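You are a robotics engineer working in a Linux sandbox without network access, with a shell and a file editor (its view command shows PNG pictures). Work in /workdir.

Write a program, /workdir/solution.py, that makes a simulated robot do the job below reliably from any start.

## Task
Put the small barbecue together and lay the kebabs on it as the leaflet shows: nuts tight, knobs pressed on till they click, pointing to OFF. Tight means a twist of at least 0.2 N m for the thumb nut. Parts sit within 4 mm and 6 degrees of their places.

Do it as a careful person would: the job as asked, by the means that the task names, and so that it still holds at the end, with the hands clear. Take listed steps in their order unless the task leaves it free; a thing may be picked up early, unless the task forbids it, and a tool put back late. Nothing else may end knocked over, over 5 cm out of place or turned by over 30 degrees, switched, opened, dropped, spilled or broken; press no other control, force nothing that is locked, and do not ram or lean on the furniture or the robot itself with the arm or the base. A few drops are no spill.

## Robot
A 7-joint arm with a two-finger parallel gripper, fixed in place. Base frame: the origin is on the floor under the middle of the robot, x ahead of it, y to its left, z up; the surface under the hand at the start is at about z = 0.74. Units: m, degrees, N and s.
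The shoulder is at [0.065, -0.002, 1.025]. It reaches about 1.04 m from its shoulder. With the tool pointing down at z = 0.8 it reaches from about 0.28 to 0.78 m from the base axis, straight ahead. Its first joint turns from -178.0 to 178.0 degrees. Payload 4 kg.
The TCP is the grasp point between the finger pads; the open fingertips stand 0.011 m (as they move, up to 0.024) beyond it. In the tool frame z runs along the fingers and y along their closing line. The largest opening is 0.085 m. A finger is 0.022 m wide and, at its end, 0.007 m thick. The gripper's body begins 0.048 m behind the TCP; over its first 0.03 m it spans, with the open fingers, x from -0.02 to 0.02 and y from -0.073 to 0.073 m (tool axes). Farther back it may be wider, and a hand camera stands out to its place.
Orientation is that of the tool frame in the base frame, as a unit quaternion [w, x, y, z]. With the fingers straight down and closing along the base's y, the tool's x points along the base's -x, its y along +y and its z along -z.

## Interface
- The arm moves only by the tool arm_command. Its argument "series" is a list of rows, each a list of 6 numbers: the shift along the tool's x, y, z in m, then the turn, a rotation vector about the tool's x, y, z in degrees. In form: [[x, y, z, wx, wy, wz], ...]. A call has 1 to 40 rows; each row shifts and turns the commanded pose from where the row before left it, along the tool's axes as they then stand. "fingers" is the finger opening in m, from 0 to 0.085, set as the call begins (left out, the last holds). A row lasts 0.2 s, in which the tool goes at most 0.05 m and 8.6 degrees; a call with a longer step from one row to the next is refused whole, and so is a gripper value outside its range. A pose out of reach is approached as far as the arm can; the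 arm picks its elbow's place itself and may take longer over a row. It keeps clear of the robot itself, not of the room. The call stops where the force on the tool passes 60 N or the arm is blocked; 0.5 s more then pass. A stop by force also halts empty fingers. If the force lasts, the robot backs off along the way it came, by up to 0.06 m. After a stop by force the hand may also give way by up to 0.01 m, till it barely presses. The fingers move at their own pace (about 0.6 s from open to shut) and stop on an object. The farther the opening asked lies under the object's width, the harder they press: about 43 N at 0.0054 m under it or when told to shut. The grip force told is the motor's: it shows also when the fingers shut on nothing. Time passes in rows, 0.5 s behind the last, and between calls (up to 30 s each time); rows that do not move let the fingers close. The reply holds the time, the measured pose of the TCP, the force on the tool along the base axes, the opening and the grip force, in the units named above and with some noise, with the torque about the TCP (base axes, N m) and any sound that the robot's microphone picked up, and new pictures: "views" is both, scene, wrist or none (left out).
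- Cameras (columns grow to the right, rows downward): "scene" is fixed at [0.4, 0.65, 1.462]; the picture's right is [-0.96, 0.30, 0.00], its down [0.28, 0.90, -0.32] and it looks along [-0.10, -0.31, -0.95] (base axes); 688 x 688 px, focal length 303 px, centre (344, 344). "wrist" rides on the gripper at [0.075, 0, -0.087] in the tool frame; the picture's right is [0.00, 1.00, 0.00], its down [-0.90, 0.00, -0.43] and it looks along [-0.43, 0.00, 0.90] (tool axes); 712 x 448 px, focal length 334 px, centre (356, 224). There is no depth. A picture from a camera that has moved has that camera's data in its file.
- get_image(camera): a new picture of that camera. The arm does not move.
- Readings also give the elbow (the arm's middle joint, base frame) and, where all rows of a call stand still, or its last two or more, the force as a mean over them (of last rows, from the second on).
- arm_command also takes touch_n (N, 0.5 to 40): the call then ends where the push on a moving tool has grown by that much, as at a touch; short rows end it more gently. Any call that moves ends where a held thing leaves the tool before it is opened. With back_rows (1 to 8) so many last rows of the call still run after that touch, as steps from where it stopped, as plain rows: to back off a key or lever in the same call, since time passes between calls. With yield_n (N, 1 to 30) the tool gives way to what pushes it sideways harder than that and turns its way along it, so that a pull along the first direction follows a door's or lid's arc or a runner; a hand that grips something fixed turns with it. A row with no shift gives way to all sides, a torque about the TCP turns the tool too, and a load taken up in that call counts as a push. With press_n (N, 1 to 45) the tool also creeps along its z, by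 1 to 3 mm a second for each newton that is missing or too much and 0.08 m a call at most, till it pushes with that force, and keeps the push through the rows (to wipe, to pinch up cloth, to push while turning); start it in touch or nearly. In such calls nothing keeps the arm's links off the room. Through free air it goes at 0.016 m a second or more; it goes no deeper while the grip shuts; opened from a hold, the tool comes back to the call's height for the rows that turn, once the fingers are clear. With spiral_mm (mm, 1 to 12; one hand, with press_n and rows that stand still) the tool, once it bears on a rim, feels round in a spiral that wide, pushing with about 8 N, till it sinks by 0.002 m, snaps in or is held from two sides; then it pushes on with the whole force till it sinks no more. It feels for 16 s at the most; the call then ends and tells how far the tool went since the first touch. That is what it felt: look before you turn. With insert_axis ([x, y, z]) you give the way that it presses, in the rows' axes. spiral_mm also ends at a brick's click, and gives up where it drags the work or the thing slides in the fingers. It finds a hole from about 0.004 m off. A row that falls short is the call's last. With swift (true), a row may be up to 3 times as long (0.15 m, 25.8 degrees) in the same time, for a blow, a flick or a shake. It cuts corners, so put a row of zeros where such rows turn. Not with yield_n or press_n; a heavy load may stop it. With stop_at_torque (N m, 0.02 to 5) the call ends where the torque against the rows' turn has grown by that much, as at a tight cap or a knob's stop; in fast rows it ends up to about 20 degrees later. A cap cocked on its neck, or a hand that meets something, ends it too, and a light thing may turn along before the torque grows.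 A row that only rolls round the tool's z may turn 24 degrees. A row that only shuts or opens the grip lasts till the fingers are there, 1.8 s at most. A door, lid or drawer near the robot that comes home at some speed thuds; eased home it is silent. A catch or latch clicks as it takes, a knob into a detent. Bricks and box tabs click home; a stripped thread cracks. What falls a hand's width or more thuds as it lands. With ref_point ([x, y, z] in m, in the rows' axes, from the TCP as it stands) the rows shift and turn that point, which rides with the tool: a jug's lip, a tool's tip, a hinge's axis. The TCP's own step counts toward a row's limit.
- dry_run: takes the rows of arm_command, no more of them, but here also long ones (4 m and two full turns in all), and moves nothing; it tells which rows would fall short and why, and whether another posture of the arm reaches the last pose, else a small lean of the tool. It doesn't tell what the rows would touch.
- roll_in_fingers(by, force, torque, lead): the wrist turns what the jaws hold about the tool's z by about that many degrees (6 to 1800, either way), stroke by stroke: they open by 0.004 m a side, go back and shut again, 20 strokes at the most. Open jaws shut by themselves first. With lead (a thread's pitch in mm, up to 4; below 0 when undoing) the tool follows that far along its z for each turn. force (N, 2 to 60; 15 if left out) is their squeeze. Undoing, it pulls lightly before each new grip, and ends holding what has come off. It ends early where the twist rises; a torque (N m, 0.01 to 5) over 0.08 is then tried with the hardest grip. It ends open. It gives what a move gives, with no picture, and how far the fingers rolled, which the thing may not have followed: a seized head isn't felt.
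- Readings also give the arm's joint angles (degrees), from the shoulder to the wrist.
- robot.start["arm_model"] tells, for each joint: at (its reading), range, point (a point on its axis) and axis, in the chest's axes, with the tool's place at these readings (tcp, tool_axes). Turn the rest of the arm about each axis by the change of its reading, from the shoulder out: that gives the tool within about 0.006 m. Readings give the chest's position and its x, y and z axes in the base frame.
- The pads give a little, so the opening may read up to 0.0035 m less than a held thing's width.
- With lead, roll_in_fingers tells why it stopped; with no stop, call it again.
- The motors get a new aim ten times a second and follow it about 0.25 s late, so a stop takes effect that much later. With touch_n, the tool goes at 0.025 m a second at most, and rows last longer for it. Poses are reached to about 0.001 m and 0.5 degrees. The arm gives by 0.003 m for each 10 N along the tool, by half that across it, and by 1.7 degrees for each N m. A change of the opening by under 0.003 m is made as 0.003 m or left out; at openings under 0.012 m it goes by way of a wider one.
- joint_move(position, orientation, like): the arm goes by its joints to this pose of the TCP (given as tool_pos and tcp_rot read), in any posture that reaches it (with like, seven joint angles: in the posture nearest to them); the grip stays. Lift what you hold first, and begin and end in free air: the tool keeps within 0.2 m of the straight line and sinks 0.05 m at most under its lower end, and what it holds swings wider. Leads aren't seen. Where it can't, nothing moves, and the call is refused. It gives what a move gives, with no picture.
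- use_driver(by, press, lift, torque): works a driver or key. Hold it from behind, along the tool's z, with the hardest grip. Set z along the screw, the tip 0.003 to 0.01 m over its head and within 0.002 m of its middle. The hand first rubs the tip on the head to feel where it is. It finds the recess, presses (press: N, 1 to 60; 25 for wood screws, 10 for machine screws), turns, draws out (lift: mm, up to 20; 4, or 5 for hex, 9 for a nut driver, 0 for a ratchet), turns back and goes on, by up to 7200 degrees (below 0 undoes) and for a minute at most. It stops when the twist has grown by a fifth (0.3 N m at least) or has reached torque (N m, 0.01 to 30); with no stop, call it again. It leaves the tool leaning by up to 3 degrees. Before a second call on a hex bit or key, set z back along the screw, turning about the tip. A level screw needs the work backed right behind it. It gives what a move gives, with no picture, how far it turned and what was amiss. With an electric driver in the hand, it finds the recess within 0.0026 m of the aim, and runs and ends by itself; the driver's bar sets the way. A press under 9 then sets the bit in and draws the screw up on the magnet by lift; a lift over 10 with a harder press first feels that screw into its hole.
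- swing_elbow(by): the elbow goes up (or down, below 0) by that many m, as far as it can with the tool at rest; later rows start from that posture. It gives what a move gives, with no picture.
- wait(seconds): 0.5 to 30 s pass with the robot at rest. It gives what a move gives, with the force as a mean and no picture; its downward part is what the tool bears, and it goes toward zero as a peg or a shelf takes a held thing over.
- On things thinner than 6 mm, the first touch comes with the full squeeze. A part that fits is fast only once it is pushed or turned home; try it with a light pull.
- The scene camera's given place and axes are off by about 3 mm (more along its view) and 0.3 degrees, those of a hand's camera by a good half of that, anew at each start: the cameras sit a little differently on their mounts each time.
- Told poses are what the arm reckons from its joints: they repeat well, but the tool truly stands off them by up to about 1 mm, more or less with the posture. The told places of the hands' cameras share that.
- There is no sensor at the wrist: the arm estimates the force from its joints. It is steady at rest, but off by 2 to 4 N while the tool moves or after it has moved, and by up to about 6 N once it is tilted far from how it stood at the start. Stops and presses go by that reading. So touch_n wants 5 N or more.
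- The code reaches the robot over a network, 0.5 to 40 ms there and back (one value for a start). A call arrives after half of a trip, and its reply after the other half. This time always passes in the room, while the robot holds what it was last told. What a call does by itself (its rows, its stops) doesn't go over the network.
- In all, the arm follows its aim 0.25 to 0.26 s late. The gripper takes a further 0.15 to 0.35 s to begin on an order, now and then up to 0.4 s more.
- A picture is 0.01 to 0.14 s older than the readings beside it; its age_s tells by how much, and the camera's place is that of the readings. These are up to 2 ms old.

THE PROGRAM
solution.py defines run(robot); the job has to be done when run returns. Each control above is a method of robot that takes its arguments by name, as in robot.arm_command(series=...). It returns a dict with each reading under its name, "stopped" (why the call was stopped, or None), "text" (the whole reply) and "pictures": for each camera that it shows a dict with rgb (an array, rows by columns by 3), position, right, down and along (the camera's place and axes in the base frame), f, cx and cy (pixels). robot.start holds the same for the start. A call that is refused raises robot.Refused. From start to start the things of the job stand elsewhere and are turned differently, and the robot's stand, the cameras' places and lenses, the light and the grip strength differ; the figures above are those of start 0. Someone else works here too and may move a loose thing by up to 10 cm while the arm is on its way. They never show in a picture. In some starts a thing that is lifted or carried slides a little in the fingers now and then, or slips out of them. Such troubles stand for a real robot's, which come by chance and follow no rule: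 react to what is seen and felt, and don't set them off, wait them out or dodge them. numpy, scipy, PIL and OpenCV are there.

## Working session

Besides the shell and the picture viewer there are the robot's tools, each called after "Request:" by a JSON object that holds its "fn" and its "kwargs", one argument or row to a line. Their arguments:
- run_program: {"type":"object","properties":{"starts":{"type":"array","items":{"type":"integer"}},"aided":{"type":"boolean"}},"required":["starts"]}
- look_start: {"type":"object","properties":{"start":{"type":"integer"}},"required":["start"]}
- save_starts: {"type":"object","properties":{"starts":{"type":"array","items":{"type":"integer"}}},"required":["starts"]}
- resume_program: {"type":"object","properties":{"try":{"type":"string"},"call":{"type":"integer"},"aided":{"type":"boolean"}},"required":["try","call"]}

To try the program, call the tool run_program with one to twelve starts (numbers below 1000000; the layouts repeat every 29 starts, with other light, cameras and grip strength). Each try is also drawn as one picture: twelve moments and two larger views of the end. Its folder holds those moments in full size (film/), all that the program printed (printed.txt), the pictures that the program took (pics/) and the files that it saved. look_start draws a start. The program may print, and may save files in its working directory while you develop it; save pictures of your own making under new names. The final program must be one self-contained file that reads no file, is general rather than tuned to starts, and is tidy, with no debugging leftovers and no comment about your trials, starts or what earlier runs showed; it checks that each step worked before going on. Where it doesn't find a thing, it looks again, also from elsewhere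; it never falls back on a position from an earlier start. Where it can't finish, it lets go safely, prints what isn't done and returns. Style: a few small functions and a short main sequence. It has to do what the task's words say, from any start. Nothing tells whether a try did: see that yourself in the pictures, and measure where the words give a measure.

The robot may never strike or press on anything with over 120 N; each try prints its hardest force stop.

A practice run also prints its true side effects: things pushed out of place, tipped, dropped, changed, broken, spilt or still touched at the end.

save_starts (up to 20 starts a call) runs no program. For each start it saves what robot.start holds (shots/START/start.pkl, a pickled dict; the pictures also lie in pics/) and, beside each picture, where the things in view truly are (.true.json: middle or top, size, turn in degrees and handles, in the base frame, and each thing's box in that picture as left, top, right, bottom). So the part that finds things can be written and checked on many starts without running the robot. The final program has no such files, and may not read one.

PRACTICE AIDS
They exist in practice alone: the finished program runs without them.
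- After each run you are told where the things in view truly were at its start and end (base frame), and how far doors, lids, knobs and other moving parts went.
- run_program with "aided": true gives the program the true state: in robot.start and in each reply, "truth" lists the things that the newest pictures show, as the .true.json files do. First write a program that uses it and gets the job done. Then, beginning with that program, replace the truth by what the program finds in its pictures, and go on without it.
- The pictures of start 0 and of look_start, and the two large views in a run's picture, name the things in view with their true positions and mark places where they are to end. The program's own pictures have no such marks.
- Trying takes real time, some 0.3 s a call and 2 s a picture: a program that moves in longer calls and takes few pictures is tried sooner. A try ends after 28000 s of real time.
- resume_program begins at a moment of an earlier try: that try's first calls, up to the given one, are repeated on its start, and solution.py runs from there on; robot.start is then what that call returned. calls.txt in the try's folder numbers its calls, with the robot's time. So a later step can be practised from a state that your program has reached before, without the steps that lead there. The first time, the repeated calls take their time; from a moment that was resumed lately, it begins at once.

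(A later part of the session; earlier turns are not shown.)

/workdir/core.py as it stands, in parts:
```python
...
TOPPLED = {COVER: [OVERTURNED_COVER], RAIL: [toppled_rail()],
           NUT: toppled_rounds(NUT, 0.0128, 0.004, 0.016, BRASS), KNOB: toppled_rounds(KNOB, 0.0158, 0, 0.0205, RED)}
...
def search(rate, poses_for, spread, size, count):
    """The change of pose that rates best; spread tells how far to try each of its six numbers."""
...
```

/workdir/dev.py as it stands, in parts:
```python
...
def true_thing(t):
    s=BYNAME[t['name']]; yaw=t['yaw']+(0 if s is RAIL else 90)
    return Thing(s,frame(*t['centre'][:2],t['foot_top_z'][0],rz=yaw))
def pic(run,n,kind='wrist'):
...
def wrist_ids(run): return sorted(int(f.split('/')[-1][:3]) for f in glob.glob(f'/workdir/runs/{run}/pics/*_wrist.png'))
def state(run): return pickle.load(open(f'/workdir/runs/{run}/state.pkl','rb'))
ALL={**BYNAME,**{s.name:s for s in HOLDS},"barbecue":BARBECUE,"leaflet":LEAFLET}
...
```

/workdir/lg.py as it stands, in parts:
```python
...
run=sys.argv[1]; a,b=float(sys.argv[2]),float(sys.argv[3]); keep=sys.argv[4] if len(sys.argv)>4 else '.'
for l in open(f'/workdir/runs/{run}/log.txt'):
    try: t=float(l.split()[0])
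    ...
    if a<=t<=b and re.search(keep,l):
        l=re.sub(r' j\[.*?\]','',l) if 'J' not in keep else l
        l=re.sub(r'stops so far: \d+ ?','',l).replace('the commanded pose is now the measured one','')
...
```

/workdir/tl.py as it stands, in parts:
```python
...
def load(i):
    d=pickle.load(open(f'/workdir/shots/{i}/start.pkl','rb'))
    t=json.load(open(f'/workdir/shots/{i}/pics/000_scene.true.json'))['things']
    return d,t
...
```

Request:
{"fn": "run_program", "kwargs": {
  "starts": [91,100,109],
  "aided": true
}}

```text
start 91: the program ran to its end; ended at 1598 s after 874 calls; force stops 0; side effects: sg burner0 on the floor; picture: runs/018_start91/film.png
truly, at the start (base frame, m): burner tube middle [0.48, 0.269, 0.75], turned -93.0 degrees; flame cover middle [0.669, 0.28, 0.754], turned -90.0 degrees; burner tube middle [0.551, 0.512, 0.75], turned -63.0 degrees; flame cover middle [0.599, 0.191, 0.754], turned 104.0 degrees; skewer rail middle [0.541, 0.426, 0.755], turned 0.0 degrees; skewer rail middle [0.681, 0.344, 0.755], turned -3.0 degrees; lamb kebab middle [0.574, -0.492, 0.756], turned -103.0 degrees; lamb kebab middle [0.598, -0.39, 0.756], turned -103.0 degrees; chicken kebab middle [0.562, -0.542, 0.756], turned -103.0 degrees; chicken kebab middle [0.586, -0.441, 0.756], turned -103.0 degrees; gas knob middle [0.39, -0.072, 0.75], turned -12.0 degrees; gas knob middle [0.587, -0.271, 0.75], turned -148.0 degrees; thumb nut middle [0.368, 0.082, 0.748], turned -61.0 degrees; thumb nut middle [0.365, 0.197, 0.748], turned 109.0 degrees; thumb nut middle [0.378, -0.265, 0.748], turned -46.0 degrees; thumb nut middle [0.74, -0.016, 0.748], turned -53.0 degrees
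truly, at the end (base frame, m): 
topple failed burner tube 270 it is not seen in the jaws
topple failed flame cover 180 no flame cover is found that the hand can take
topple failed skewer rail 0 no free spot to set it down
topple failed gas knob 180 the arm does not reach there
DEAD right burner tube no burner tube is found that the hand can take
DEAD right flame cover no flame cover is found that the hand can take
gas knob, right: it is not seen in the jaws
gas knob, right: it is not seen in the jaws
gas knob, right: it is no longer where it was
gas knob, right: it is not seen in the jaws
gas knob, right: it is not seen in the jaws
gas knob, right: it is not seen in the jaws
gas knob, right: it is not seen in the jaws
gas knob, right: it is not seen in the jaws
DEAD right gas knob the right gas knob could not be fitted
sim 1597.9 real 2249 cpu 159 MB 285

start 100: the program ran to its end; ended at 1129 s after 589 calls; force stops 0; side effects: none; picture: runs/018_start100/film.png
truly, at the start (base frame, m): burner tube middle [0.392, 0.239, 0.75], turned -97.0 degrees; flame cover middle [0.71, -0.036, 0.754], turned -173.0 degrees; burner tube middle [0.378, 0.14, 0.75], turned -49.0 degrees; flame cover middle [0.613, 0.153, 0.754], turned -100.0 degrees; skewer rail middle [0.581, 0.43, 0.755], turned -168.0 degrees; skewer rail middle [0.646, 0.301, 0.755], turned 13.0 degrees; lamb kebab middle [0.492, -0.531, 0.756], turned -101.0 degrees; lamb kebab middle [0.511, -0.429, 0.756], turned -101.0 degrees; chicken kebab middle [0.483, -0.583, 0.756], turned -101.0 degrees; chicken kebab middle [0.502, -0.48, 0.756], turned -101.0 degrees; gas knob middle [0.734, -0.28, 0.75], turned 157.0 degrees; gas knob middle [0.603, -0.316, 0.75], turned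 -140.0 degrees; thumb nut middle [0.311, -0.108, 0.748], turned -55.0 degrees; thumb nut middle [0.425, 0.328, 0.748], turned -136.0 degrees; thumb nut middle [0.67, -0.18, 0.748], turned 107.0 degrees; thumb nut middle [0.355, -0.238, 0.748], turned 108.0 degrees
truly, at the end (base frame, m): burner tube middle [0.527, -0.139, 0.776], turned -88.0 degrees; flame cover middle [0.523, -0.015, 0.804], turned -89.0 degrees; burner tube middle [0.522, -0.016, 0.776], turned -88.0 degrees; flame cover middle [0.686, 0.13, 0.752], turned 167.0 degrees; skewer rail middle [0.616, -0.075, 0.84], turned 91.0 degrees; skewer rail middle [0.431, -0.08, 0.84], turned -89.0 degrees; lamb kebab middle [0.492, -0.531, 0.756], turned -101.0 degrees; lamb kebab middle [0.511, -0.429, 0.756], turned -101.0 degrees; chicken kebab middle [0.483, -0.583, 0.756], turned -101.0 degrees; chicken kebab middle [0.502, -0.48, 0.756], turned -101.0 degrees; gas knob middle [0.6, -0.338, 0.756], turned 165.0 degrees; gas knob middle [0.333, 0.2, 0.756], turned -50.0 degrees; thumb nut middle [0.613, 0.063, 0.843], turned -22.0 degrees; thumb nut middle [0.363, 0.439, 0.753], turned -69.0 degrees; thumb nut middle [0.67, -0.18, 0.748], turned 107.0 degrees; thumb nut middle [0.375, -0.267, 0.748], turned -102.0 degrees
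topple failed burner tube 270 it is no longer where it was
topple failed flame cover 180 no flame cover is found that the hand can take
flame cover, right: stopped in row 6: the held thing left the tool; the commanded pose is now the measured one
DEAD right flame cover no flame cover is found that the hand can take
thumb nut, back right: the arm does not reach there
 in recover
    self.release(max(arm.gap, HOLDS[step.shape].opening))
    ~~~~~~~~~~~~^^^^^^^^^^^^^^^^^^^^^^^^^^^^^^^^^^^^^^^^^
  File "solution.py", line 1453, in release
    self.arm.jaws(opening)
    ~~~~~~~~~~~~~^^^^^^^^^
  File "solution.py", line 1048, in jaws
    self.call("arm_command", series=[REST] * 5, fingers=float(opening))
    ~~~~~~~~~^^^^^^^^^^^^^^^^^^^^^^^^^^^^^^^^^^^^^^^^^^^^^^^^^^^^^^^^^^
  File "solution.py", line 1005, in call
    self.reply = getattr(self.robot, control)(**arguments)
                 ~~~~~~~~~~~~~~~~~~~~~~~~~~~~^^^^^^^^^^^^^
  File "solution.py", line 1677, in call
    r = getattr(s._r, name)(**kw); s.calls += 1
           ~~~~~~~~~~~~^^
Refused: 0.0853 is not a number from 0 to 0.085

sim 1128.9 real 1548 cpu 92 MB 311

start 109: the program ran to its end; ended at 246 s after 106 calls; force stops 0; side effects: none; picture: runs/018_start109/film.png
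truly, at the start (base frame, m): burner tube middle [0.313, 0.376, 0.75], turned 95.0 degrees; flame cover middle [0.592, 0.422, 0.754], turned -80.0 degrees; burner tube middle [0.389, 0.259, 0.75], turned 170.0 degrees; flame cover middle [0.549, 0.321, 0.754], turned -74.0 degrees; skewer rail middle [0.414, 0.507, 0.755], turned 12.0 degrees; skewer rail middle [0.415, 0.457, 0.755], turned 12.0 degrees; lamb kebab middle [0.6, -0.308, 0.756], turned -83.0 degrees; lamb kebab middle [0.587, -0.205, 0.756], turned -83.0 degrees; chicken kebab middle [0.606, -0.359, 0.756], turned -83.0 degrees; chicken kebab middle [0.593, -0.256, 0.756], turned -83.0 degrees; gas knob middle [0.705, -0.092, 0.75], turned 118.0 degrees; thumb nut middle [0.277, 0.284, 0.748], turned -69.0 degrees; thumb nut middle [0.489, 0.607, 0.748], turned -60.0 degrees; thumb nut middle [0.386, -0.129, 0.748], turned -151.0 degrees; thumb nut middle [0.688, -0.441, 0.748], turned 165.0 degrees
truly, at the end (base frame, m): burner tube middle [0.299, 0.62, 0.75], turned 69.0 degrees; flame cover middle [0.54, -0.462, 0.754], turned -90.0 degrees; skewer rail middle [0.414, 0.507, 0.755], turned 12.0 degrees; lamb kebab middle [0.6, -0.308, 0.756], turned -83.0 degrees; lamb kebab middle [0.587, -0.205, 0.756], turned -83.0 degrees; chicken kebab middle [0.606, -0.359, 0.756], turned -83.0 degrees; chicken kebab middle [0.593, -0.256, 0.756], turned -83.0 degrees; gas knob middle [0.705, -0.092, 0.75], turned 118.0 degrees; thumb nut middle [0.489, 0.607, 0.748], turned -60.0 degrees; thumb nut middle [0.386, -0.129, 0.748], turned -151.0 degrees; kebab tray middle [0.596, -0.282, 0.746], turned -83.0 degrees
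Traceback (most recent call last):
  File "solution.py", line 1726, in run
    try: _run(_Robot(robot))
         ~~~~^^^^^^^^^^^^^^^
  File "solution.py", line 1782, in _run
    try: _topple(f, part, kind, rng)
         ~~~~~~~^^^^^^^^^^^^^^^^^^^^
  File "solution.py", line 1762, in _topple
    f.set_down(step)
    ~~~~~~~~~~^^^^^^
  File "solution.py", line 1700, in g
    try: r = f(s, *a, **k)
             ~^^^^^^^^^^^^
  File "solution.py", line 1459, in set_down
    arm, world, shape, grasp = self.arm, self.world, self.held.shape, inverse(self.held.pose)
                                                     ^^^^^^^^^^^^^^^
AttributeError: 'NoneType' object has no attribute 'shape'

sim 246.2 real 372 cpu 49 MB 242
```

```bash
cd /workdir && cat > tt.py <<'EOF'
# condensed log with the truth of the part concerned: tt.py RUN t0 t1 partname [regex]
import sys,re,pickle
run,a,b,name=sys.argv[1],float(sys.argv[2]),float(sys.argv[3]),sys.argv[4]; keep=sys.argv[5] if len(sys.argv)>5 else 'found|laid|SETBACK in (pick|line_up|set_down|confirm|insert)|heard|stopped|TOPPLED|loose'
T=pickle.load(open(f'/workdir/runs/{run}/state.pkl','rb'))['truth']; last=0; old=set()
for l in open(f'/workdir/runs/{run}/log.txt'):
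    t=float(l.split()[0]); m=re.search(r'#(\d+)',l)
    if m:
        for n in range(last+1,int(m[1])):
            for x in T.get(n,[]):
                k=(tuple(x['centre']),x.get('tilt'))
                if name in x['name'] and k not in old:
                    old.add(k)
                    if a<=t<=b: print('   T',n,*x['centre'],'yaw',x['yaw'],'tilt',x.get('tilt'),'foot',x['foot_top_z'][0])
        last=int(m[1])
    if a<=t<=b and re.search(keep,l):
        l=re.sub(r' j\[.*?\]','',l); l=re.sub(r'stops so far: \d+ ?|; the commanded.*|the force on the tool ','',l)
        print(re.sub(r' +',' ',l.replace(', ',',').replace('.0,',',').replace('.0]',']').strip())[:190])
EOF
python3 tt.py 018_start91 50 200 burner | head -14; echo; python3 tt.py 018_start91 130 260 cover | head -9; echo; python3 tt.py 018_start100 50 135 burner| head -12; echo; python3 tt.py 018_start109 50 150 burner | head -14;python3 tt.py 018_start109 150 250 cover | head -14
```

```text
59.9 found burner tube [480.2,269.3,740,0,0,-2.9] grasp [9,-0,26.2,64.5,-0,168] 5.5
   T 35 0.48 0.269 0.77 yaw -93.0 tilt 0 foot 0.76
91.2 laid burner tube on end [390,320,740,0,0,0] [0,0,0,0,0,0]
91.2 found burner tube on end [389.7,320.4,740,-0,-0,-90.1] grasp [-16,-0,104.2,-64.5,-0,168] 5.5
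   T 44 0.391 0.32 0.819 yaw -90.0 tilt 90 foot 0.74
97.4 found burner tube on end [390.6,321.3,740,-0,-0,-90.1] grasp [-16,-0,104.2,-64.5,-0,168] 5.5
109.3 SETBACK in pick it is not seen in the jaws
   T 55 0.391 0.32 0.84 yaw -90.0 tilt 90 foot 0.76
115.5 found flame cover [661.2,280.9,740,0,0,-0.5] grasp [-20,0,24.1,-0,0,0] 0.8
121.0 found flame cover [669.3,279.9,740,0,0,-0.3] grasp [20,0,24.1,-0,0,0] 0.8
150.0 #73 arm_ 7 {'touch_n': 8} p[0.4539,0.3107,0.765] F[-0.5,0,4.2] g0.05/43.0 heard: thud
159.6 laid flame cover [450,290,740,0,0,80] [0,0,0,0,0,0]
159.6 found flame cover [450,290,740,0,0,80] grasp [-13.2,0,24.7,-0,42,0] 6.3
161.9 found flame cover [450.7,290.5,740,0,0,79.8] grasp [-13.2,0,24.7,-0,42,0] 6.3

   T 70 0.669 0.28 0.774 yaw -90.0 tilt 0 foot 0.76
150.0 #73 arm_ 7 {'touch_n': 8} p[0.4539,0.3107,0.765] F[-0.5,0,4.2] g0.05/43.0 heard: thud
159.6 laid flame cover [450,290,740,0,0,80] [0,0,0,0,0,0]
159.6 found flame cover [450,290,740,0,0,80] grasp [-13.2,0,24.7,-0,42,0] 6.3
161.9 found flame cover [450.7,290.5,740,0,0,79.8] grasp [-13.2,0,24.7,-0,42,0] 6.3
   T 80 0.45 0.29 0.754 yaw -10.0 tilt 0 foot 0.74
   T 89 0.451 0.29 0.774 yaw -10.0 tilt 0 foot 0.76
183.0 #92 arm_ 7 {'touch_n': 8} p[0.4567,0.3093,0.8063] F[0.1,0.8,-0.1] g0.05/42.8 stopped in row 7: changed by as much as was asked
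192.2 laid flame cover on end [450,320,740,0,0,120] [0,0,0,0,0,0]

62.5 found burner tube [392.5,238.9,740,0,0,173.5] grasp [9,-0,26.2,64.5,-0,168] 5.5
   T 35 0.392 0.239 0.77 yaw -96.0 tilt 0 foot 0.76
93.7 laid burner tube on end [330,320,740,-0,-0,-160] [0,0,0,0,0,0]
93.7 found burner tube on end [331.1,319.7,740,0,0,110] grasp [-16,0,104.2,-0,-42,-0] 5.5
   T 44 0.33 0.32 0.819 yaw -70.0 tilt 90 foot 0.74
103.1 found burner tube on end [331.1,319.7,740,0,0,110] grasp [-16,0,104.2,-0,-42,-0] 5.5
109.0 SETBACK in pick it is no longer where it was
109.0 found flame cover [612.2,153.1,740,0,0,170.1] grasp [51.8,-0,24.7,64.5,-0,168] 7.3
117.1 found flame cover [613.3,152.7,740,0,0,170.1] grasp [51.8,-0,24.7,64.5,-0,168] 7.3
   T 55 0.419 0.352 0.75 yaw -70.0 tilt 180 foot 0.74

51.0 found burner tube [311.9,376.6,740,0,0,5.3] grasp [9,0,26.2,-0,42,0] 5.5
64.8 found burner tube [312.3,377.2,740,0,0,5.3] grasp [9,0,26.2,-0,42,0] 5.5
   T 34 0.313 0.376 0.771 yaw 95.0 tilt 0 foot 0.761
98.0 laid burner tube on end [240,560,740,0,0,-20] [0,0,0,0,0,0]
98.0 found burner tube on end [239.9,559.4,740,0,0,70.5] grasp [-16,0,104.2,-0,-42,-0] 5.5
   T 44 0.241 0.559 0.819 yaw 72.0 tilt 90 foot 0.74
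104.7 found burner tube on end [239.9,558.9,740,0,0,70.4] grasp [-16,0,104.2,-0,-42,-0] 5.5
   T 55 0.241 0.56 0.84 yaw 72.0 tilt 90 foot 0.76
138.6 laid burner tube [300,620,740,0,0,160] [0,0,1.6,0,0,0]
   T 66 0.299 0.62 0.75 yaw 69.0 tilt 90 foot 0.74
145.7 TOPPLED burner tube 90 68 [(90,[0.299,0.62,0.75]),(0,[0.389,0.259,0.75])]
145.7 found flame cover [590.6,422.7,740,0,0,10.1] grasp [0,0,24.1,-0,0,0] 0.0
149.3 found flame cover [591.2,423.1,740,0,0,10] grasp [0,0,24.1,-0,0,0] 0.0
   T 79 0.592 0.423 0.773 yaw -80.0 tilt 0 foot 0.759
204.0 laid flame cover [540,-460,740,0,0,0] [0,0,0,0,0,0]
204.0 found flame cover [540,-460,740,0,0,0] grasp [0,0,24.1,-0,0,0] 0.0
204.9 found flame cover [539,-460.8,740,0,0,-0.2] grasp [0,0,24.1,-0,0,0] 0.0
   T 89 0.538 -0.461 0.754 yaw -90.0 tilt 0 foot 0.74
   T 98 0.538 -0.461 0.774 yaw -90.0 tilt 0 foot 0.76
246.2 laid flame cover [540,-460,740,0,0,0] [0,0,0,0,0,0]
```

```bash
cd /workdir && ls && wc -l src/*.py && cat mk.py hook.py && ls runs 2>/dev/null | tail -5
```

```text
B.pkl
__pycache__
a.py
ba.py
ba2.py
ba3.py
core.py
dev.py
e1.py
e2.py
e3.py
e4.py
e5.py
ed.py
hook.py
lg.py
m1.py
m2.py
m3.py
m4.py
mech.py
mk.py
pics
q0.pkl
q1.pkl
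runs
shots
solution.py
src
src_014
src_015
start0
sv.py
t1.py
t10.py
t11.py
t12.py
t13.py
t14.py
t2.py
t3.py
t4.py
t5.py
t6.py
t7.py
t8.py
t9.py
tl.py
tt.py
v
x1.py
x_topple.py
xlib.py
   89 src/a_geom.py
  388 src/b_shapes.py
  281 src/c_vision.py
  215 src/d_plan.py
   90 src/e_arm.py
  137 src/f_world.py
  462 src/g_job.py
 1662 total
import sys,glob
s=''.join(open(f).read() for f in sorted(glob.glob('/workdir/src/*.py')))
if sys.argv[1]!='final': s+=open('/workdir/hook.py').read()+'\n'+'\n'.join(sys.argv[2:])+'\n'
open('/workdir/solution.py','w').write(s); compile(s,'s','exec'); print(len(s.splitlines()))


# ======================= development hooks (not part of the final program)
import pickle as _pk, time as _tm, traceback as _tb
_LOG = open("log.txt", "w"); _TRUTH = {}
_state = {"n": 0, "f": None}
def _t(): return _state["f"].arm.reply["time"]
def _log(*a): print(f"{_t():7.1f}", *a, file=_LOG, flush=True)
def _mm(p): return (numbers(p) * [1e3, 1e3, 1e3, 1, 1, 1]).round(1).tolist()
_KEYS = ('time','tool_pos','tcp_rot','force','mean force','ft_torque','finger_gap','grip_force','joint angles','elbow','chest position','chest axes')
class _Robot:
    def __init__(s, r): s._r, s.start, s.Refused, s.calls = r, r.start, r.Refused, 0
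    def __getattr__(s, name):
        def call(**kw):
            r = getattr(s._r, name)(**kw); s.calls += 1
            if name == "get_image" and r.get("truth"): _TRUTH[s.calls] = r["truth"]
            if name != "get_image":
                extra = [l for l in r["text"].split("\n") if l.split(":")[0] not in _KEYS and not l.startswith("joints allow")]
                o = {k: v for k, v in kw.items() if k not in ("series", "insert_axis")}
                print(f"{r['time']:7.1f}   #{s.calls} {name[:4]} {len(kw.get('series', ()))} {o} p{r['tool_pos']} F{r['force']} g{r['finger_gap']}/{r['grip_force']} j{r['joint angles']}", *extra, file=_LOG, flush=True)
            else: _state["n"] = s.calls
            return r
        return call
_fit, _FITS, _VIEWS = fit, [], {}
def fit(view, shape, pose, spread, hiders=(), count=200, pivot=frame()):
    p, q = _fit(view, shape, pose, spread, hiders, count, pivot)
    _FITS.append((getattr(view, "n", -1), shape.name, inverse(view.camera) @ p, q, np.array(spread), inverse(view.camera) @ pose))
    if _state.get("say"): _log("     fit", getattr(view, "n", -1), shape.name, _mm(inverse(pose) @ p), round(q, 2))
    return p, q
_init = View.__init__
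def _vinit(s, picture, tool=None, mount=None, gap=None):
    _init(s, picture, tool, mount, gap); s.n = picture.setdefault("n", _state["n"]); _VIEWS[s.n] = dict(tool=tool, mount=mount, gap=gap)
View.__init__ = _vinit
def _wrap(cls, name, after=None, say=False):
    f = getattr(cls, name)
    def g(s, *a, **k):
        _log(name, *[f"{x.where} {x.shape.name}" for x in a if isinstance(x, Step)]); old = _state.get("say"); _state["say"] = say
        try: r = f(s, *a, **k)
        except Setback as e: _log("SETBACK in", name, e); raise
        finally: _state["say"] = old
        if after: after(s, r, *a)
        return r
    setattr(cls, name, g)
def _dump(f):
    w = f.world
    _pk.dump(dict(mount=f.arm.mount, told=f.arm.told_mount, barbecue=w.barbecue, fixed=[(t.shape.name, t.pose) for t in w.fixed], loose=[(t.shape.name, t.pose) for t in w.loose], fits=_FITS, views=_VIEWS, first=_state.get("first"), truth=_TRUTH), open("state.pkl", "wb"))
def _bear(f, r):
    _state["first"] = [(t.shape.name, t.pose) for t in f.world.things()]
    _log("mount", _mm(inverse(f.arm.told_mount) @ f.arm.mount), "bbq", _mm(f.world.barbecue), [sum(t.shape is s for t in f.world.loose) for s in COUNTS]); _dump(f)
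_wrap(Fitter, "get_bearings", _bear)
_wrap(Fitter, "find", lambda f, r, st: _log("  found", r[0].shape.name, _mm(r[0].pose), "grasp", _mm(r[1].approach @ FACE_DOWN), round(r[1].cost, 1)))
for _n in ("pick", "set_down", "recover", "click_on", "screw_down"): _wrap(Fitter, _n)
_wrap(Fitter, "examine", lambda f, r, t: _log("  loose", [(x.shape.name, _mm(x.pose)) for x in f.world.loose if x.shape.part is t.shape.part]), say=True)
_wrap(Fitter, "lay_down", lambda f, r, p, l, o: _log("  laid", f.world.loose[-1].shape.name, _mm(p), _mm(l)))
for _n in ("inspect", "line_up", "confirm"): _wrap(Fitter, _n, say=True)
_wrap(Fitter, "insert", lambda f, r, st, t: _log("  left", _mm(inverse(t) @ f.arm.pose @ f.held.pose)))
_wrap(Fitter, "do", lambda f, r, st: _dump(f))
_finit = Fitter.__init__
def _fi(s, robot): _finit(s, robot); _state["f"] = s
Fitter.__init__ = _fi
_run = run
def run(robot):
    t0 = _tm.time()
    try: _run(_Robot(robot))
    except Exception: print(_tb.format_exc()[-900:])
    _dump(_state["f"]); print("sim", _t(), "real", round(_tm.time() - t0), "cpu", round(_tm.process_time()), "MB", __import__("resource").getrusage(0).ru_maxrss >> 10)
016_start78
017_start84
018_start100
018_start109
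018_start91
```

```bash
cd /workdir && cat src/a_geom.py src/b_shapes.py
```

```text
"""Assembles the small barbecue and lays the kebabs on it, in the leaflet's order.

Poses are 4 x 4 matrices. The barbecue's frame has x toward its back and y to its left; a
part's frame lies in the middle of its underside, with x along the part.
"""
from contextlib import suppress
from dataclasses import dataclass, field, replace
from functools import cache, cached_property
from itertools import chain, compress, product

import cv2
import numpy as np
from scipy.optimize import least_squares
from scipy.spatial.transform import Rotation

cv2.setNumThreads(1)

TABLE_Z = 0.74
OPEN = 0.085
UP, ANY_SIDE = np.array([0.0, 0.0, 1.0]), np.zeros(3)
SIDES = (-1, 1)


class Setback(Exception):
    """Something did not work out, but may do at another try."""


class DeadEnd(Exception):
    """The job cannot go on."""


# ---------------------------------------------------------------- geometry

def frame(x=0.0, y=0.0, z=0.0, rx=0.0, ry=0.0, rz=0.0):
    """The pose with this position and rotation vector (degrees)."""
    return frames(np.array([[x, y, z, rx, ry, rz]], float))[0]


def frames(rows):
    poses = np.tile(np.eye(4), (len(rows), 1, 1))
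    poses[:, :3, :3] = Rotation.from_rotvec(rows[:, 3:], degrees=True).as_matrix()
    poses[:, :3, 3] = rows[:, :3]
    return poses


def numbers(pose):
    """The position and rotation vector (degrees) of a pose."""
    return np.r_[pose[:3, 3], Rotation.from_matrix(pose[:3, :3]).as_rotvec(degrees=True)]


def inverse(pose):
    return np.linalg.inv(pose)


def carry(pose, points):
    """Points given in a pose's frame (or in each of many), in the frame around it."""
    turned = np.asarray(points, float) @ np.swapaxes(pose[..., :3, :3], -1, -2)
    return turned + (pose[:3, 3] if pose.ndim == 2 else pose[:, None, :3, 3])


def shifted(pose, by):
    return frame(*by) @ pose


def heading(pose):
    return np.degrees(np.arctan2(pose[1, 0], pose[0, 0]))


def slant(pose):
    """The angle between a pose's z axis and the vertical."""
    return np.degrees(np.arccos(min(1.0, abs(pose[2, 2]))))


def wrap(angle, period=360):
    return (angle + period / 2) % period - period / 2


def apart(a, b):
    return np.linalg.norm(a[:3, 3] - b[:3, 3])


def ramp(value, low, high):
    return np.clip((value - low) / (high - low), 0, 1)


def grid(xs, ys, zs):
    return np.stack(np.meshgrid(xs, ys, zs, indexing="ij"), axis=-1).reshape(-1, 3).astype(float)


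# ---------------------------------------------------------------- what the things look like

COLOURS = TABLE, STEEL, DARK, BRASS, RED, ORANGE, GREEN, GLARE = range(8)


@dataclass(eq=False)
class Shape:
    """A thing's edges and coloured spots (to see it) and its boxes (to keep clear of it)."""
    name: str
    period: float = 360                 # the turn about z after which it looks the same
    edge_rows: list = field(default_factory=list)
    spot_rows: list = field(default_factory=list)
    boxes: list = field(default_factory=list)
    colour_needed: tuple = (0.5, 0.78)  # the colour scores that count as none and as full
    rest: np.ndarray = field(default_factory=frame)     # of a toppled part: its own frame in the shape's
    then: "Shape" = None                # of a toppled part: what a quarter turn makes of it

    @property
    def part(self):
        return self.then.part if self.then else self

    def line(self, a, b, count=4, facing=UP, radius=0.0):
        """A straight edge that shows from the side it faces; a rounded one stands out by its radius."""
        a, b = np.array(a, float), np.array(b, float)
        along = (b - a) / np.linalg.norm(b - a)
        for share in (np.arange(count) + 0.5) / count:
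            self.edge_rows.append([*(a + share * (b - a)), *along, *facing, radius])

    def rod(self, a, b, count, radius):
        for side in SIDES:
            self.line(a, b, count, ANY_SIDE, side * radius)

    def block(self, xs, half, zs, rounding, counts):
        """The outline of a block with rounded edges, seen from above; counts go along x and y."""
        low, high = np.array([xs[0], -half, zs[0]]) + rounding, np.array([xs[1], half, zs[1]]) - rounding
        corners = np.array([low, (high[0], low[1], 0), high, (low[0], high[1], 0)]) * (1, 1, 0)
        for a, b, count in zip(corners, np.roll(corners, -1, axis=0), 2 * counts):
            outward = np.cross(b - a, UP) / np.linalg.norm(b - a)
            self.line(a + low[2] * UP, b + low[2] * UP, count, outward, -rounding)
            self.line(a + high[2] * UP, b + high[2] * UP, count, -outward, -rounding)

    def outline(self, xs, ys, z, counts=(4, 4)):
        for x, y in zip(xs, ys):
            self.line((xs[0], y, z), (xs[1], y, z), counts[0])
            self.line((x, ys[0], z), (x, ys[1], z), counts[1])

    def circle(self, x, y, z, radius, count=12, side=0):
        """A level circle; with side 1 or -1 only the half toward or away from the eye shows."""
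        for angle in np.arange(count) * 2 * np.pi / count:
            out = np.array([np.cos(angle), np.sin(angle), 0])
            self.edge_rows.append([*((x, y, z) + radius * out), -out[1], out[0], 0,
                                   *(side * out if side else UP), 0])

    def trace(self, points, count, facing=ANY_SIDE):
        """Edges from each of the part's own points to the next, as the part lies in this shape."""
        points = carry(self.rest, points)
            self.line(a, b, count, self.rest[:3, :3] @ facing)

    def paint(self, points, colour, weight):
        """Spots that have a colour or, with a negative weight, must not have it."""
        self.spot_rows += [[*point, colour, weight / len(points)] for point in points]

    def box(self, xs, ys, zs):
        self.boxes.append(np.sort([xs, ys, zs], axis=1).T)

    @cached_property
    def edges(self):
        return np.array(self.edge_rows)

    @cached_property
    def spots(self):
        return np.array(self.spot_rows)

    @cached_property
    def alone(self):
        """The same shape where anything may lie behind it and the hand may shade it."""
        return replace(self, spot_rows=[spot for spot in self.spot_rows if spot[4] > 0], colour_needed=(0.1, 0.45))

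    @cached_property
    def corners(self):
        return grid(*np.c_[self.hull.min(axis=0), self.hull.max(axis=0)])

    @cached_property
    def hull(self):
        """Points over the surface of the boxes."""
        return np.vstack([box_points(box) for box in self.boxes])


def box_points(box):
    step = np.clip(np.median(box[1] - box[0]) / 3, 0.007, 0.025)
    points = grid(*(np.linspace(a, b, 2 + int((b - a) / step)) for a, b in box.T))
    return points[(np.isclose(points, box[0]) | np.isclose(points, box[1])).any(axis=1)]


def ring(radius, z, count=8):
    angles = np.arange(count) * 2 * np.pi / count
    return np.c_[radius * np.cos(angles), radius * np.sin(angles), np.full(count, z)]


def span(half, count=None):
    return np.linspace(-half, half, count or 2)


RIM, STUD_TOP, STEM_TOP = 0.085, 0.103, 0.054
RAILS = {"back": 0.093, "front": -0.093}
STUDS = {"left": 0.138, "right": -0.138}
BAYS = {"left": 0.062, "right": -0.062}
STEM_X = -0.138


def barbecue_shape():
    shape = Shape("barbecue")
    shape.outline(span(0.1047), span(0.16), RIM, (14, 22))
    shape.outline(span(0.0816), span(0.1487), RIM, (12, 20))
    shape.outline((-0.1748, -0.1047), span(0.1198), 0.0398, (6, 16))
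    for x, y in product(RAILS.values(), STUDS.values()):
        shape.rod((x, y, RIM + 0.005), (x, y, STUD_TOP - 0.002), 2, 0.003)
    for y in BAYS.values():
        shape.rod((STEM_X, y, 0.042), (STEM_X, y, STEM_TOP - 0.002), 2, 0.003)
        for end, side in product(SIDES, SIDES):
            ends = (end * 0.063, end * 0.0816)
            shape.outline(ends, (y + side * 0.0289, y + side * 0.0331), 0.0604, (2, 1))
            shape.outline(ends, (y + side * 0.0133, y + side * 0.0259), 0.0505, (2, 1))
    shape.paint(np.vstack([grid(span(0.093), span(0.12, 7), RIM),
                           grid(span(0.07, 4), span(0.154), RIM)]), DARK, 2)
    shape.paint(grid((-0.165, -0.15), span(0.105, 6), 0.04), STEEL, 1)
    shape.paint(grid((-0.165, -0.15), span(0.105, 6), 0.04), DARK, -0.5)
    shape.paint(np.vstack([grid(0.125, span(0.15, 5), RIM), grid(span(0.1, 4), span(0.18), RIM),
                           grid(-0.19, span(0.11, 4), 0.04)]), DARK, -1)
    shape.paint(np.vstack([grid(-0.19, span(0.11, 4), 0.04), grid(-0.16, span(0.14), 0.04)]), TABLE, 1)
    for side in SIDES:
        shape.box((side * 0.0815, side * 0.105), span(0.16), (0, RIM))
        shape.box(span(0.105), (side * 0.149, side * 0.16), (0, RIM))
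        for y in BAYS.values():
            shape.box((side * 0.063, side * 0.082), (y - 0.033, y + 0.033), (0, 0.026))
            for wing in SIDES:
                shape.box((side * 0.063, side * 0.082), (y + wing * 0.011, y + wing * 0.033), (0, 0.05))
                shape.box((side * 0.063, side * 0.082), (y + wing * 0.026, y + wing * 0.033), (0, 0.0605))
    shape.box(span(0.105), span(0.16), (0, 0.018))
    shape.box((-0.175, -0.105), span(0.12), (0, 0.04))
    shape.box(span(0.09), span(0.178), (0, 0.004))
    shape.box((0.105, 0.131), span(0.007), (0.02, 0.045))
    for x, y in product(RAILS.values(), STUDS.values()):
        shape.box(x + span(0.003), y + span(0.003), (RIM + 0.001, STUD_TOP))
    for y in BAYS.values():
        shape.box(STEM_X + span(0.003), y + span(0.003), (0.041, STEM_TOP))
    return shape


def leaflet_shape():
    """The frame lies in the middle of the front's lower edge; the front leans back."""
    shape, top = Shape("leaflet"), np.array([0.14, 0, 0.265])
    shape.line((0, -0.21, 0), (0, 0.21, 0), 20)
    for y in span(0.21):
        shape.line((0, y, 0), (0, y, 0) + top / 2, 8)
    front = np.vstack([grid(0, span(0.2, 7), 0) + share * top for share in (0.04, 0.2, 0.36)])
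    shape.paint(front, STEEL, 1)
    shape.paint(np.vstack([grid(-0.012, span(0.2, 7), 0), grid(-0.005, span(0.225), 0)]), TABLE, 1)
    for share in np.arange(0, 1, 0.1):
        shape.box((share * top[0], 0.195), span(0.212), (0, (share + 0.1) * top[2]))
    return shape


def burner_shape():
    shape = Shape("burner tube", 180)
    for end in SIDES:
        shape.outline((end * 0.0646, end * 0.0788), span(0.0093), 0.02, (3, 5))
    shape.rod((-0.06, 0, 0.0105), (0.06, 0, 0.0105), 12, 0.0086)
    shape.paint(grid(span(0.073, 9), span(0.004), 0.017), BRASS, 2)
    shape.paint(np.vstack([grid(span(0.06, 5), span(0.016), 0.01), grid(span(0.09), 0, 0.01)]), BRASS, -1)
    shape.box(span(0.0795), span(0.01), (0, 0.02))
    return shape


def cover_shape():
    shape, eave, ridge = Shape("flame cover", 180), 0.0141, 0.0273
    shape.line((-0.0795, 0, ridge), (0.0795, 0, ridge), 10)
    for side in SIDES:
        shape.line((-0.0795, side * 0.025, eave), (0.0795, side * 0.025, eave), 14)
        for x in span(0.0795):
            shape.line((x, side * 0.025, eave), (x, 0, ridge), 5)
    shape.paint(grid(span(0.072, 7), span(0.017), 0.018), STEEL, 2)
    shape.paint(np.vstack([grid(span(0.07, 5), span(0.033), eave),
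                           grid(span(0.089), span(0.012), 0.02)]), STEEL, -1.5)
    shape.box(span(0.08), span(0.025), (0, 0.02))
    shape.box(span(0.08), span(0.012), (0.02, ridge))
    return shape


def rail_shape():
    shape = Shape("skewer rail", 180)
    shape.outline(span(0.152), span(0.011), 0.004, (22, 4))
    for side in SIDES:
        shape.circle(side * 0.138, 0, 0.004, 0.0038, 8)
        for x in (0.014, 0.036, 0.064, 0.086, 0.098):
            shape.line((side * x, -0.002, 0.03), (side * x, 0.002, 0.03), 1)
        for x in (0.02, 0.03, 0.07, 0.08):
            shape.line((side * x, -0.002, 0.019), (side * x, 0.002, 0.019), 1)
        for x in (-0.05, 0, 0.05):
            shape.line((x - 0.014, side * 0.002, 0.03), (x + 0.014, side * 0.002, 0.03), 3)
    ends = grid((-0.147, -0.125, -0.11, 0.11, 0.125, 0.147), span(0.005), 0.004)
    shape.paint(np.vstack([ends, grid(span(0.08, 5), span(0.006), 0.004)]), STEEL, 2)
    shape.paint(np.vstack([grid(span(0.14, 7), span(0.019), 0.004),
                           grid(span(0.162), span(0.004), 0.004)]), STEEL, -1.5)
    shape.box(span(0.152), span(0.011), (0, 0.004))
    shape.box(span(0.098), span(0.002), (0.004, 0.03))
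    return shape


def nut_shape():
    shape = Shape("thumb nut", 1)
    shape.circle(0, 0, 0.016, 0.003, 16)
    shape.circle(0, 0, 0.0155, 0.0127, 24, side=-1)
    shape.circle(0, 0, 0.016, 0.012, 24, side=1)
    shape.paint(ring(0.008, 0.016), BRASS, 2)
    shape.paint(ring(0.021, 0.012, 12), BRASS, -1)
    shape.box(span(0.012), span(0.012), (0, 0.016))
    return shape


def knob_shape():
    """The white mark points along -x."""
    shape = Shape("gas knob")
    shape.circle(0, 0, 0.0202, 0.015, 24, side=-1)
    shape.circle(0, 0, 0.0005, 0.0158, 24, side=1)
    shape.circle(0, 0, 0.021, 0.0143, 12, side=1)
    shape.outline((-0.0135, -0.002), span(0.0017), 0.0213, (6, 2))
    shape.paint(np.delete(ring(0.01, 0.021), 4, axis=0), RED, 2)
    shape.paint(grid((-0.011, -0.008, -0.005), 0, 0.021), RED, -0.5)
    shape.paint(ring(0.026, 0.01, 12), RED, -1)
    shape.box(span(0.015), span(0.015), (0, 0.021))
    return shape


def kebab_shape(name, meat):
    """The handle lies toward -x."""
    shape, cubes = Shape(name), np.arange(4) * 0.034 - 0.017
    shape.block((-0.146, -0.0769), 0.0088, (0.0034, 0.0207), 0.0034, (8, 5))
    shape.outline((-0.07, -0.036), span(0.0037), 0.013, (6, 0))
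    shape.outline((0.11, 0.142), span(0.0037), 0.013, (4, 0))
    for x in cubes:
        shape.block(x + span(0.0133), 0.0128, (0, 0.024), 0.006, (3, 3))
    shape.paint(grid(np.r_[cubes - 0.005, cubes + 0.005], span(0.005), 0.024), meat, 2)
    shape.paint(grid(cubes + 0.017, span(0.005), 0.023), GREEN, 0.5)
    shape.paint(grid((-0.137, -0.12, -0.1, -0.084), span(0.003), 0.02), ORANGE, 1)
    shape.paint(grid((-0.062, -0.045, 0.12), 0, 0.013), meat, -0.5)
    shape.box((-0.146, -0.076), span(0.009), (0.003, 0.021))
    shape.box((-0.076, 0.146), span(0.004), (0.011, 0.013))
    shape.box((-0.03, 0.104), span(0.013), (0, 0.024))
    return shape


def tray_shape():
    shape = Shape("tray", 180)
    for side in SIDES:
        shape.line((-0.145, side * 0.1125, 0.012), (0.145, side * 0.1125, 0.012), 12)
        shape.line((side * 0.16, -0.1, 0.012), (side * 0.16, 0.1, 0.012), 10)
        shape.box(span(0.16), (side * 0.108, side * 0.1125), (0, 0.012))
        shape.box((side * 0.155, side * 0.16), span(0.1125), (0, 0.012))
    shape.box(span(0.16), span(0.1125), (0, 0.003))
    border = np.vstack([grid(span(0.14, 6), span(0.102), 0.004), grid(span(0.151), span(0.052, 3), 0.004)])
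    shape.paint(border, TABLE, -1)
    shape.paint(np.vstack([border, grid(span(0.12, 4), span(0.052, 3), 0.004)]), STEEL, 1)
    shape.paint(np.vstack([grid(span(0.14, 6), span(0.125), 0.01), grid(span(0.172), span(0.09, 4), 0.01)]),
                TABLE, 1.5)
    return shape


BARBECUE, LEAFLET, TRAY = barbecue_shape(), leaflet_shape(), tray_shape()
BURNER, COVER, RAIL, NUT, KNOB = burner_shape(), cover_shape(), rail_shape(), nut_shape(), knob_shape()
LAMB, CHICKEN = kebab_shape("lamb kebab", RED), kebab_shape("chicken kebab", ORANGE)
COUNTS = {TRAY: 1, LAMB: 2, CHICKEN: 2, COVER: 2, RAIL: 2, BURNER: 2, KNOB: 2, NUT: 4}


def toppled(then, name, turn, outline, colour, period=360):
    """The shape of a part that is turned so; the outline is points of the part that span it."""
    points = carry(turn, outline)
    low, high = points.min(axis=0), points.max(axis=0)
    half, middle = (high - low) / 2, (high + low) / 2
    shape = Shape(f"{then.part.name} {name}", period, rest=shifted(turn, half * UP - middle), then=then)
    shape.box(span(half[0]), span(half[1]), (0, 2 * half[2]))
    if colour is not None:
        shape.paint(grid(span(0.6 * half[0], 5), span(0.35 * half[1]), 1.4 * half[2]), colour, 2)
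        shape.paint(np.vstack([grid(span(half[0], 4), span(half[1] + 0.01), half[2]),
                               grid(span(half[0] + 0.01), 0, half[2])]), colour, -1)
    return shape


def toppled_burners():
    """A burner is rolled by standing it on end and laying it down another way."""
    standing = toppled(BURNER, "on end", frame(ry=-90), BURNER.corners, None)
    standing.outline(span(0.0095), span(0.0095), 0.159, (5, 5))
    standing.rod((0, 0, 0.02), (0, 0, 0.135), 10, 0.0086)
    standing.paint(grid(span(0.005), span(0.005), 0.159), BRASS, 1)
    rolled = [toppled(standing, "rolled", frame(rx=roll), BURNER.corners, None) for roll in (90, 180, 270)]
    return standing, [replace(shape, edge_rows=BURNER.edge_rows, spot_rows=BURNER.spot_rows) for shape in rolled]


def toppled_covers():
    profile = np.array([(0, -0.025, 0), (0, -0.025, 0.0141), (0, 0, 0.0273), (0, 0.025, 0.0141), (0, 0.025, 0)])
    ends = [profile + (x, 0, 0) for x in span(0.0795)]
    standing = toppled(COVER, "on end", frame(ry=-90), np.vstack(ends), None)
    standing.paint(carry(standing.rest, grid((0.02, 0.04, 0.06), span(0.012), 0.021)), STEEL, 0.1)
    standing.paint(carry(standing.rest, grid((0.02, 0.04, 0.06), span(0.012), 0.021)), TABLE, -1)
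    over = toppled(standing, "overturned", frame(rx=152.2), np.vstack(ends), STEEL)
    for shape in (standing, over):
        shape.trace(ends[1], 4)
        for line in np.swapaxes(ends, 0, 1)[::2 if shape is standing else 1]:
            shape.trace(line, 10)
    over.trace(ends[0], 4)
    return standing, over


def toppled_rail():
    base = np.array([(-0.152, -0.011, 0), (0.152, -0.011, 0), (0.152, 0.011, 0), (-0.152, 0.011, 0)])
    tops = [grid(xs, -0.002, 0.03) for xs in ((-0.098, -0.086), (-0.064, -0.036), span(0.014), (0.036, 0.064),
                                              (0.086, 0.098))]
    base, outline = base[[0, 1, 2, 3, 0]], np.vstack([base, base + 0.004 * UP, grid(0, span(0.002), 0.03)])
    shape = toppled(RAIL, "on its side", frame(rx=-109.1), outline, None)
    shape.trace(base[:2], 20)
    shape.trace(base[:2] + 0.004 * UP, 20)
    for top in tops:
        shape.trace(top, 3)
    for x in span(0.098):
        shape.trace([(x, -0.002, 0.012), (x, -0.002, 0.03)], 3)
    for x, side in product((-0.075, -0.025, 0.025, 0.075), SIDES):
        shape.trace([(x + side * 0.005, -0.002, 0.019), (x + side * 0.011, -0.002, 0.03)], 2)
    shape.paint(carry(shape.rest, np.vstack([grid((-0.05, 0, 0.05), -0.002, (0.015, 0.025)),
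                                             grid(span(0.14, 4), -0.011, 0.002)])), STEEL, 2)
    shape.paint(carry(shape.rest, np.vstack([grid(span(0.12, 6), 0, 0.04), grid(span(0.14, 4), -0.011, -0.012),
                                             grid(span(0.125), 0, 0.022)])), STEEL, -1.5)
    return shape


def toppled_rounds(part, radius, foot, top, colour):
    """A round part on its side and upside down; its full radius reaches from its foot to its top."""
    rims = [ring(radius, z, 16)[[*range(16), 0]] for z in (foot, top)]
    side = toppled(part, "on its side", frame(ry=90), np.vstack([*rims, ring(0.003, 0)]), colour)
    side.rod(*carry(side.rest, [foot * UP, top * UP]), 6, radius)
    for rim in rims:
        side.trace(rim[4:13], 2)
    over = toppled(side, "overturned", frame(rx=180), np.vstack([*rims, ring(0.003, 0)]), None, 1)
    over.circle(0, 0, top - foot, radius, 24)
    over.circle(0, 0, top, 0.003, 12)
    over.paint(ring(0.75 * radius, top - foot), colour, 2)
    over.paint(ring(radius + 0.009, top / 2, 12), colour, -1)
    return side, over


(STANDING_BURNER, ROLLED_BURNERS), (STANDING_COVER, OVERTURNED_COVER) = toppled_burners(), toppled_covers()
TOPPLED = {COVER: [OVERTURNED_COVER], RAIL: [toppled_rail()],
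           NUT: toppled_rounds(NUT, 0.0128, 0.004, 0.016, BRASS), KNOB: toppled_rounds(KNOB, 0.0158, 0, 0.0205, RED)}


@dataclass(eq=False)
class Thing:
    shape: Shape
    pose: np.ndarray
    seen_from: float = np.inf           # the camera's distance when the pose was measured
    doubtful: bool = False              # whether it may lie another way up than it seems to


def fingertip(gap):
    """How far the fingertips stand beyond the TCP at an opening."""
    return np.sqrt(0.057 ** 2 - (gap / 2 - 0.0057) ** 2) - 0.0325


@cache
def hand_shape(gap):
    """The hand in the tool's frame; the first boxes are the fingers."""
    shape, tip, face = Shape("hand"), fingertip(gap), gap / 2
    for side, (half, inner, outer, back, front) in product(SIDES, (
            (0.011, 0, 0.007, -0.0375, -0.0005), (0.0075, 0.005, 0.014, -0.045, -0.009),
            (0.016, 0.002, 0.017, -0.07, -0.041), (0.0135, 0.015, 0.036, -0.08, -0.048))):
        shape.box(span(half), (side * (face + inner), side * (face + outer)), (tip + back, tip + front))
    shape.box(span(0.02), span(min(0.073, face + 0.05)), (-0.095, -0.048))
    shape.box((-0.053, 0.04), span(0.04), (-0.135, -0.085))
    shape.box((0.04, 0.095), span(0.015), (-0.12, -0.078))
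    shape.box((0.04, 0.08), span(0.047), (-0.175, -0.13))
    shape.box(span(0.046), span(0.046), (-0.35, -0.135))
    return shape


def hand(gap):
    return hand_shape(round(float(np.clip(gap, 0, OPEN)), 3))
```

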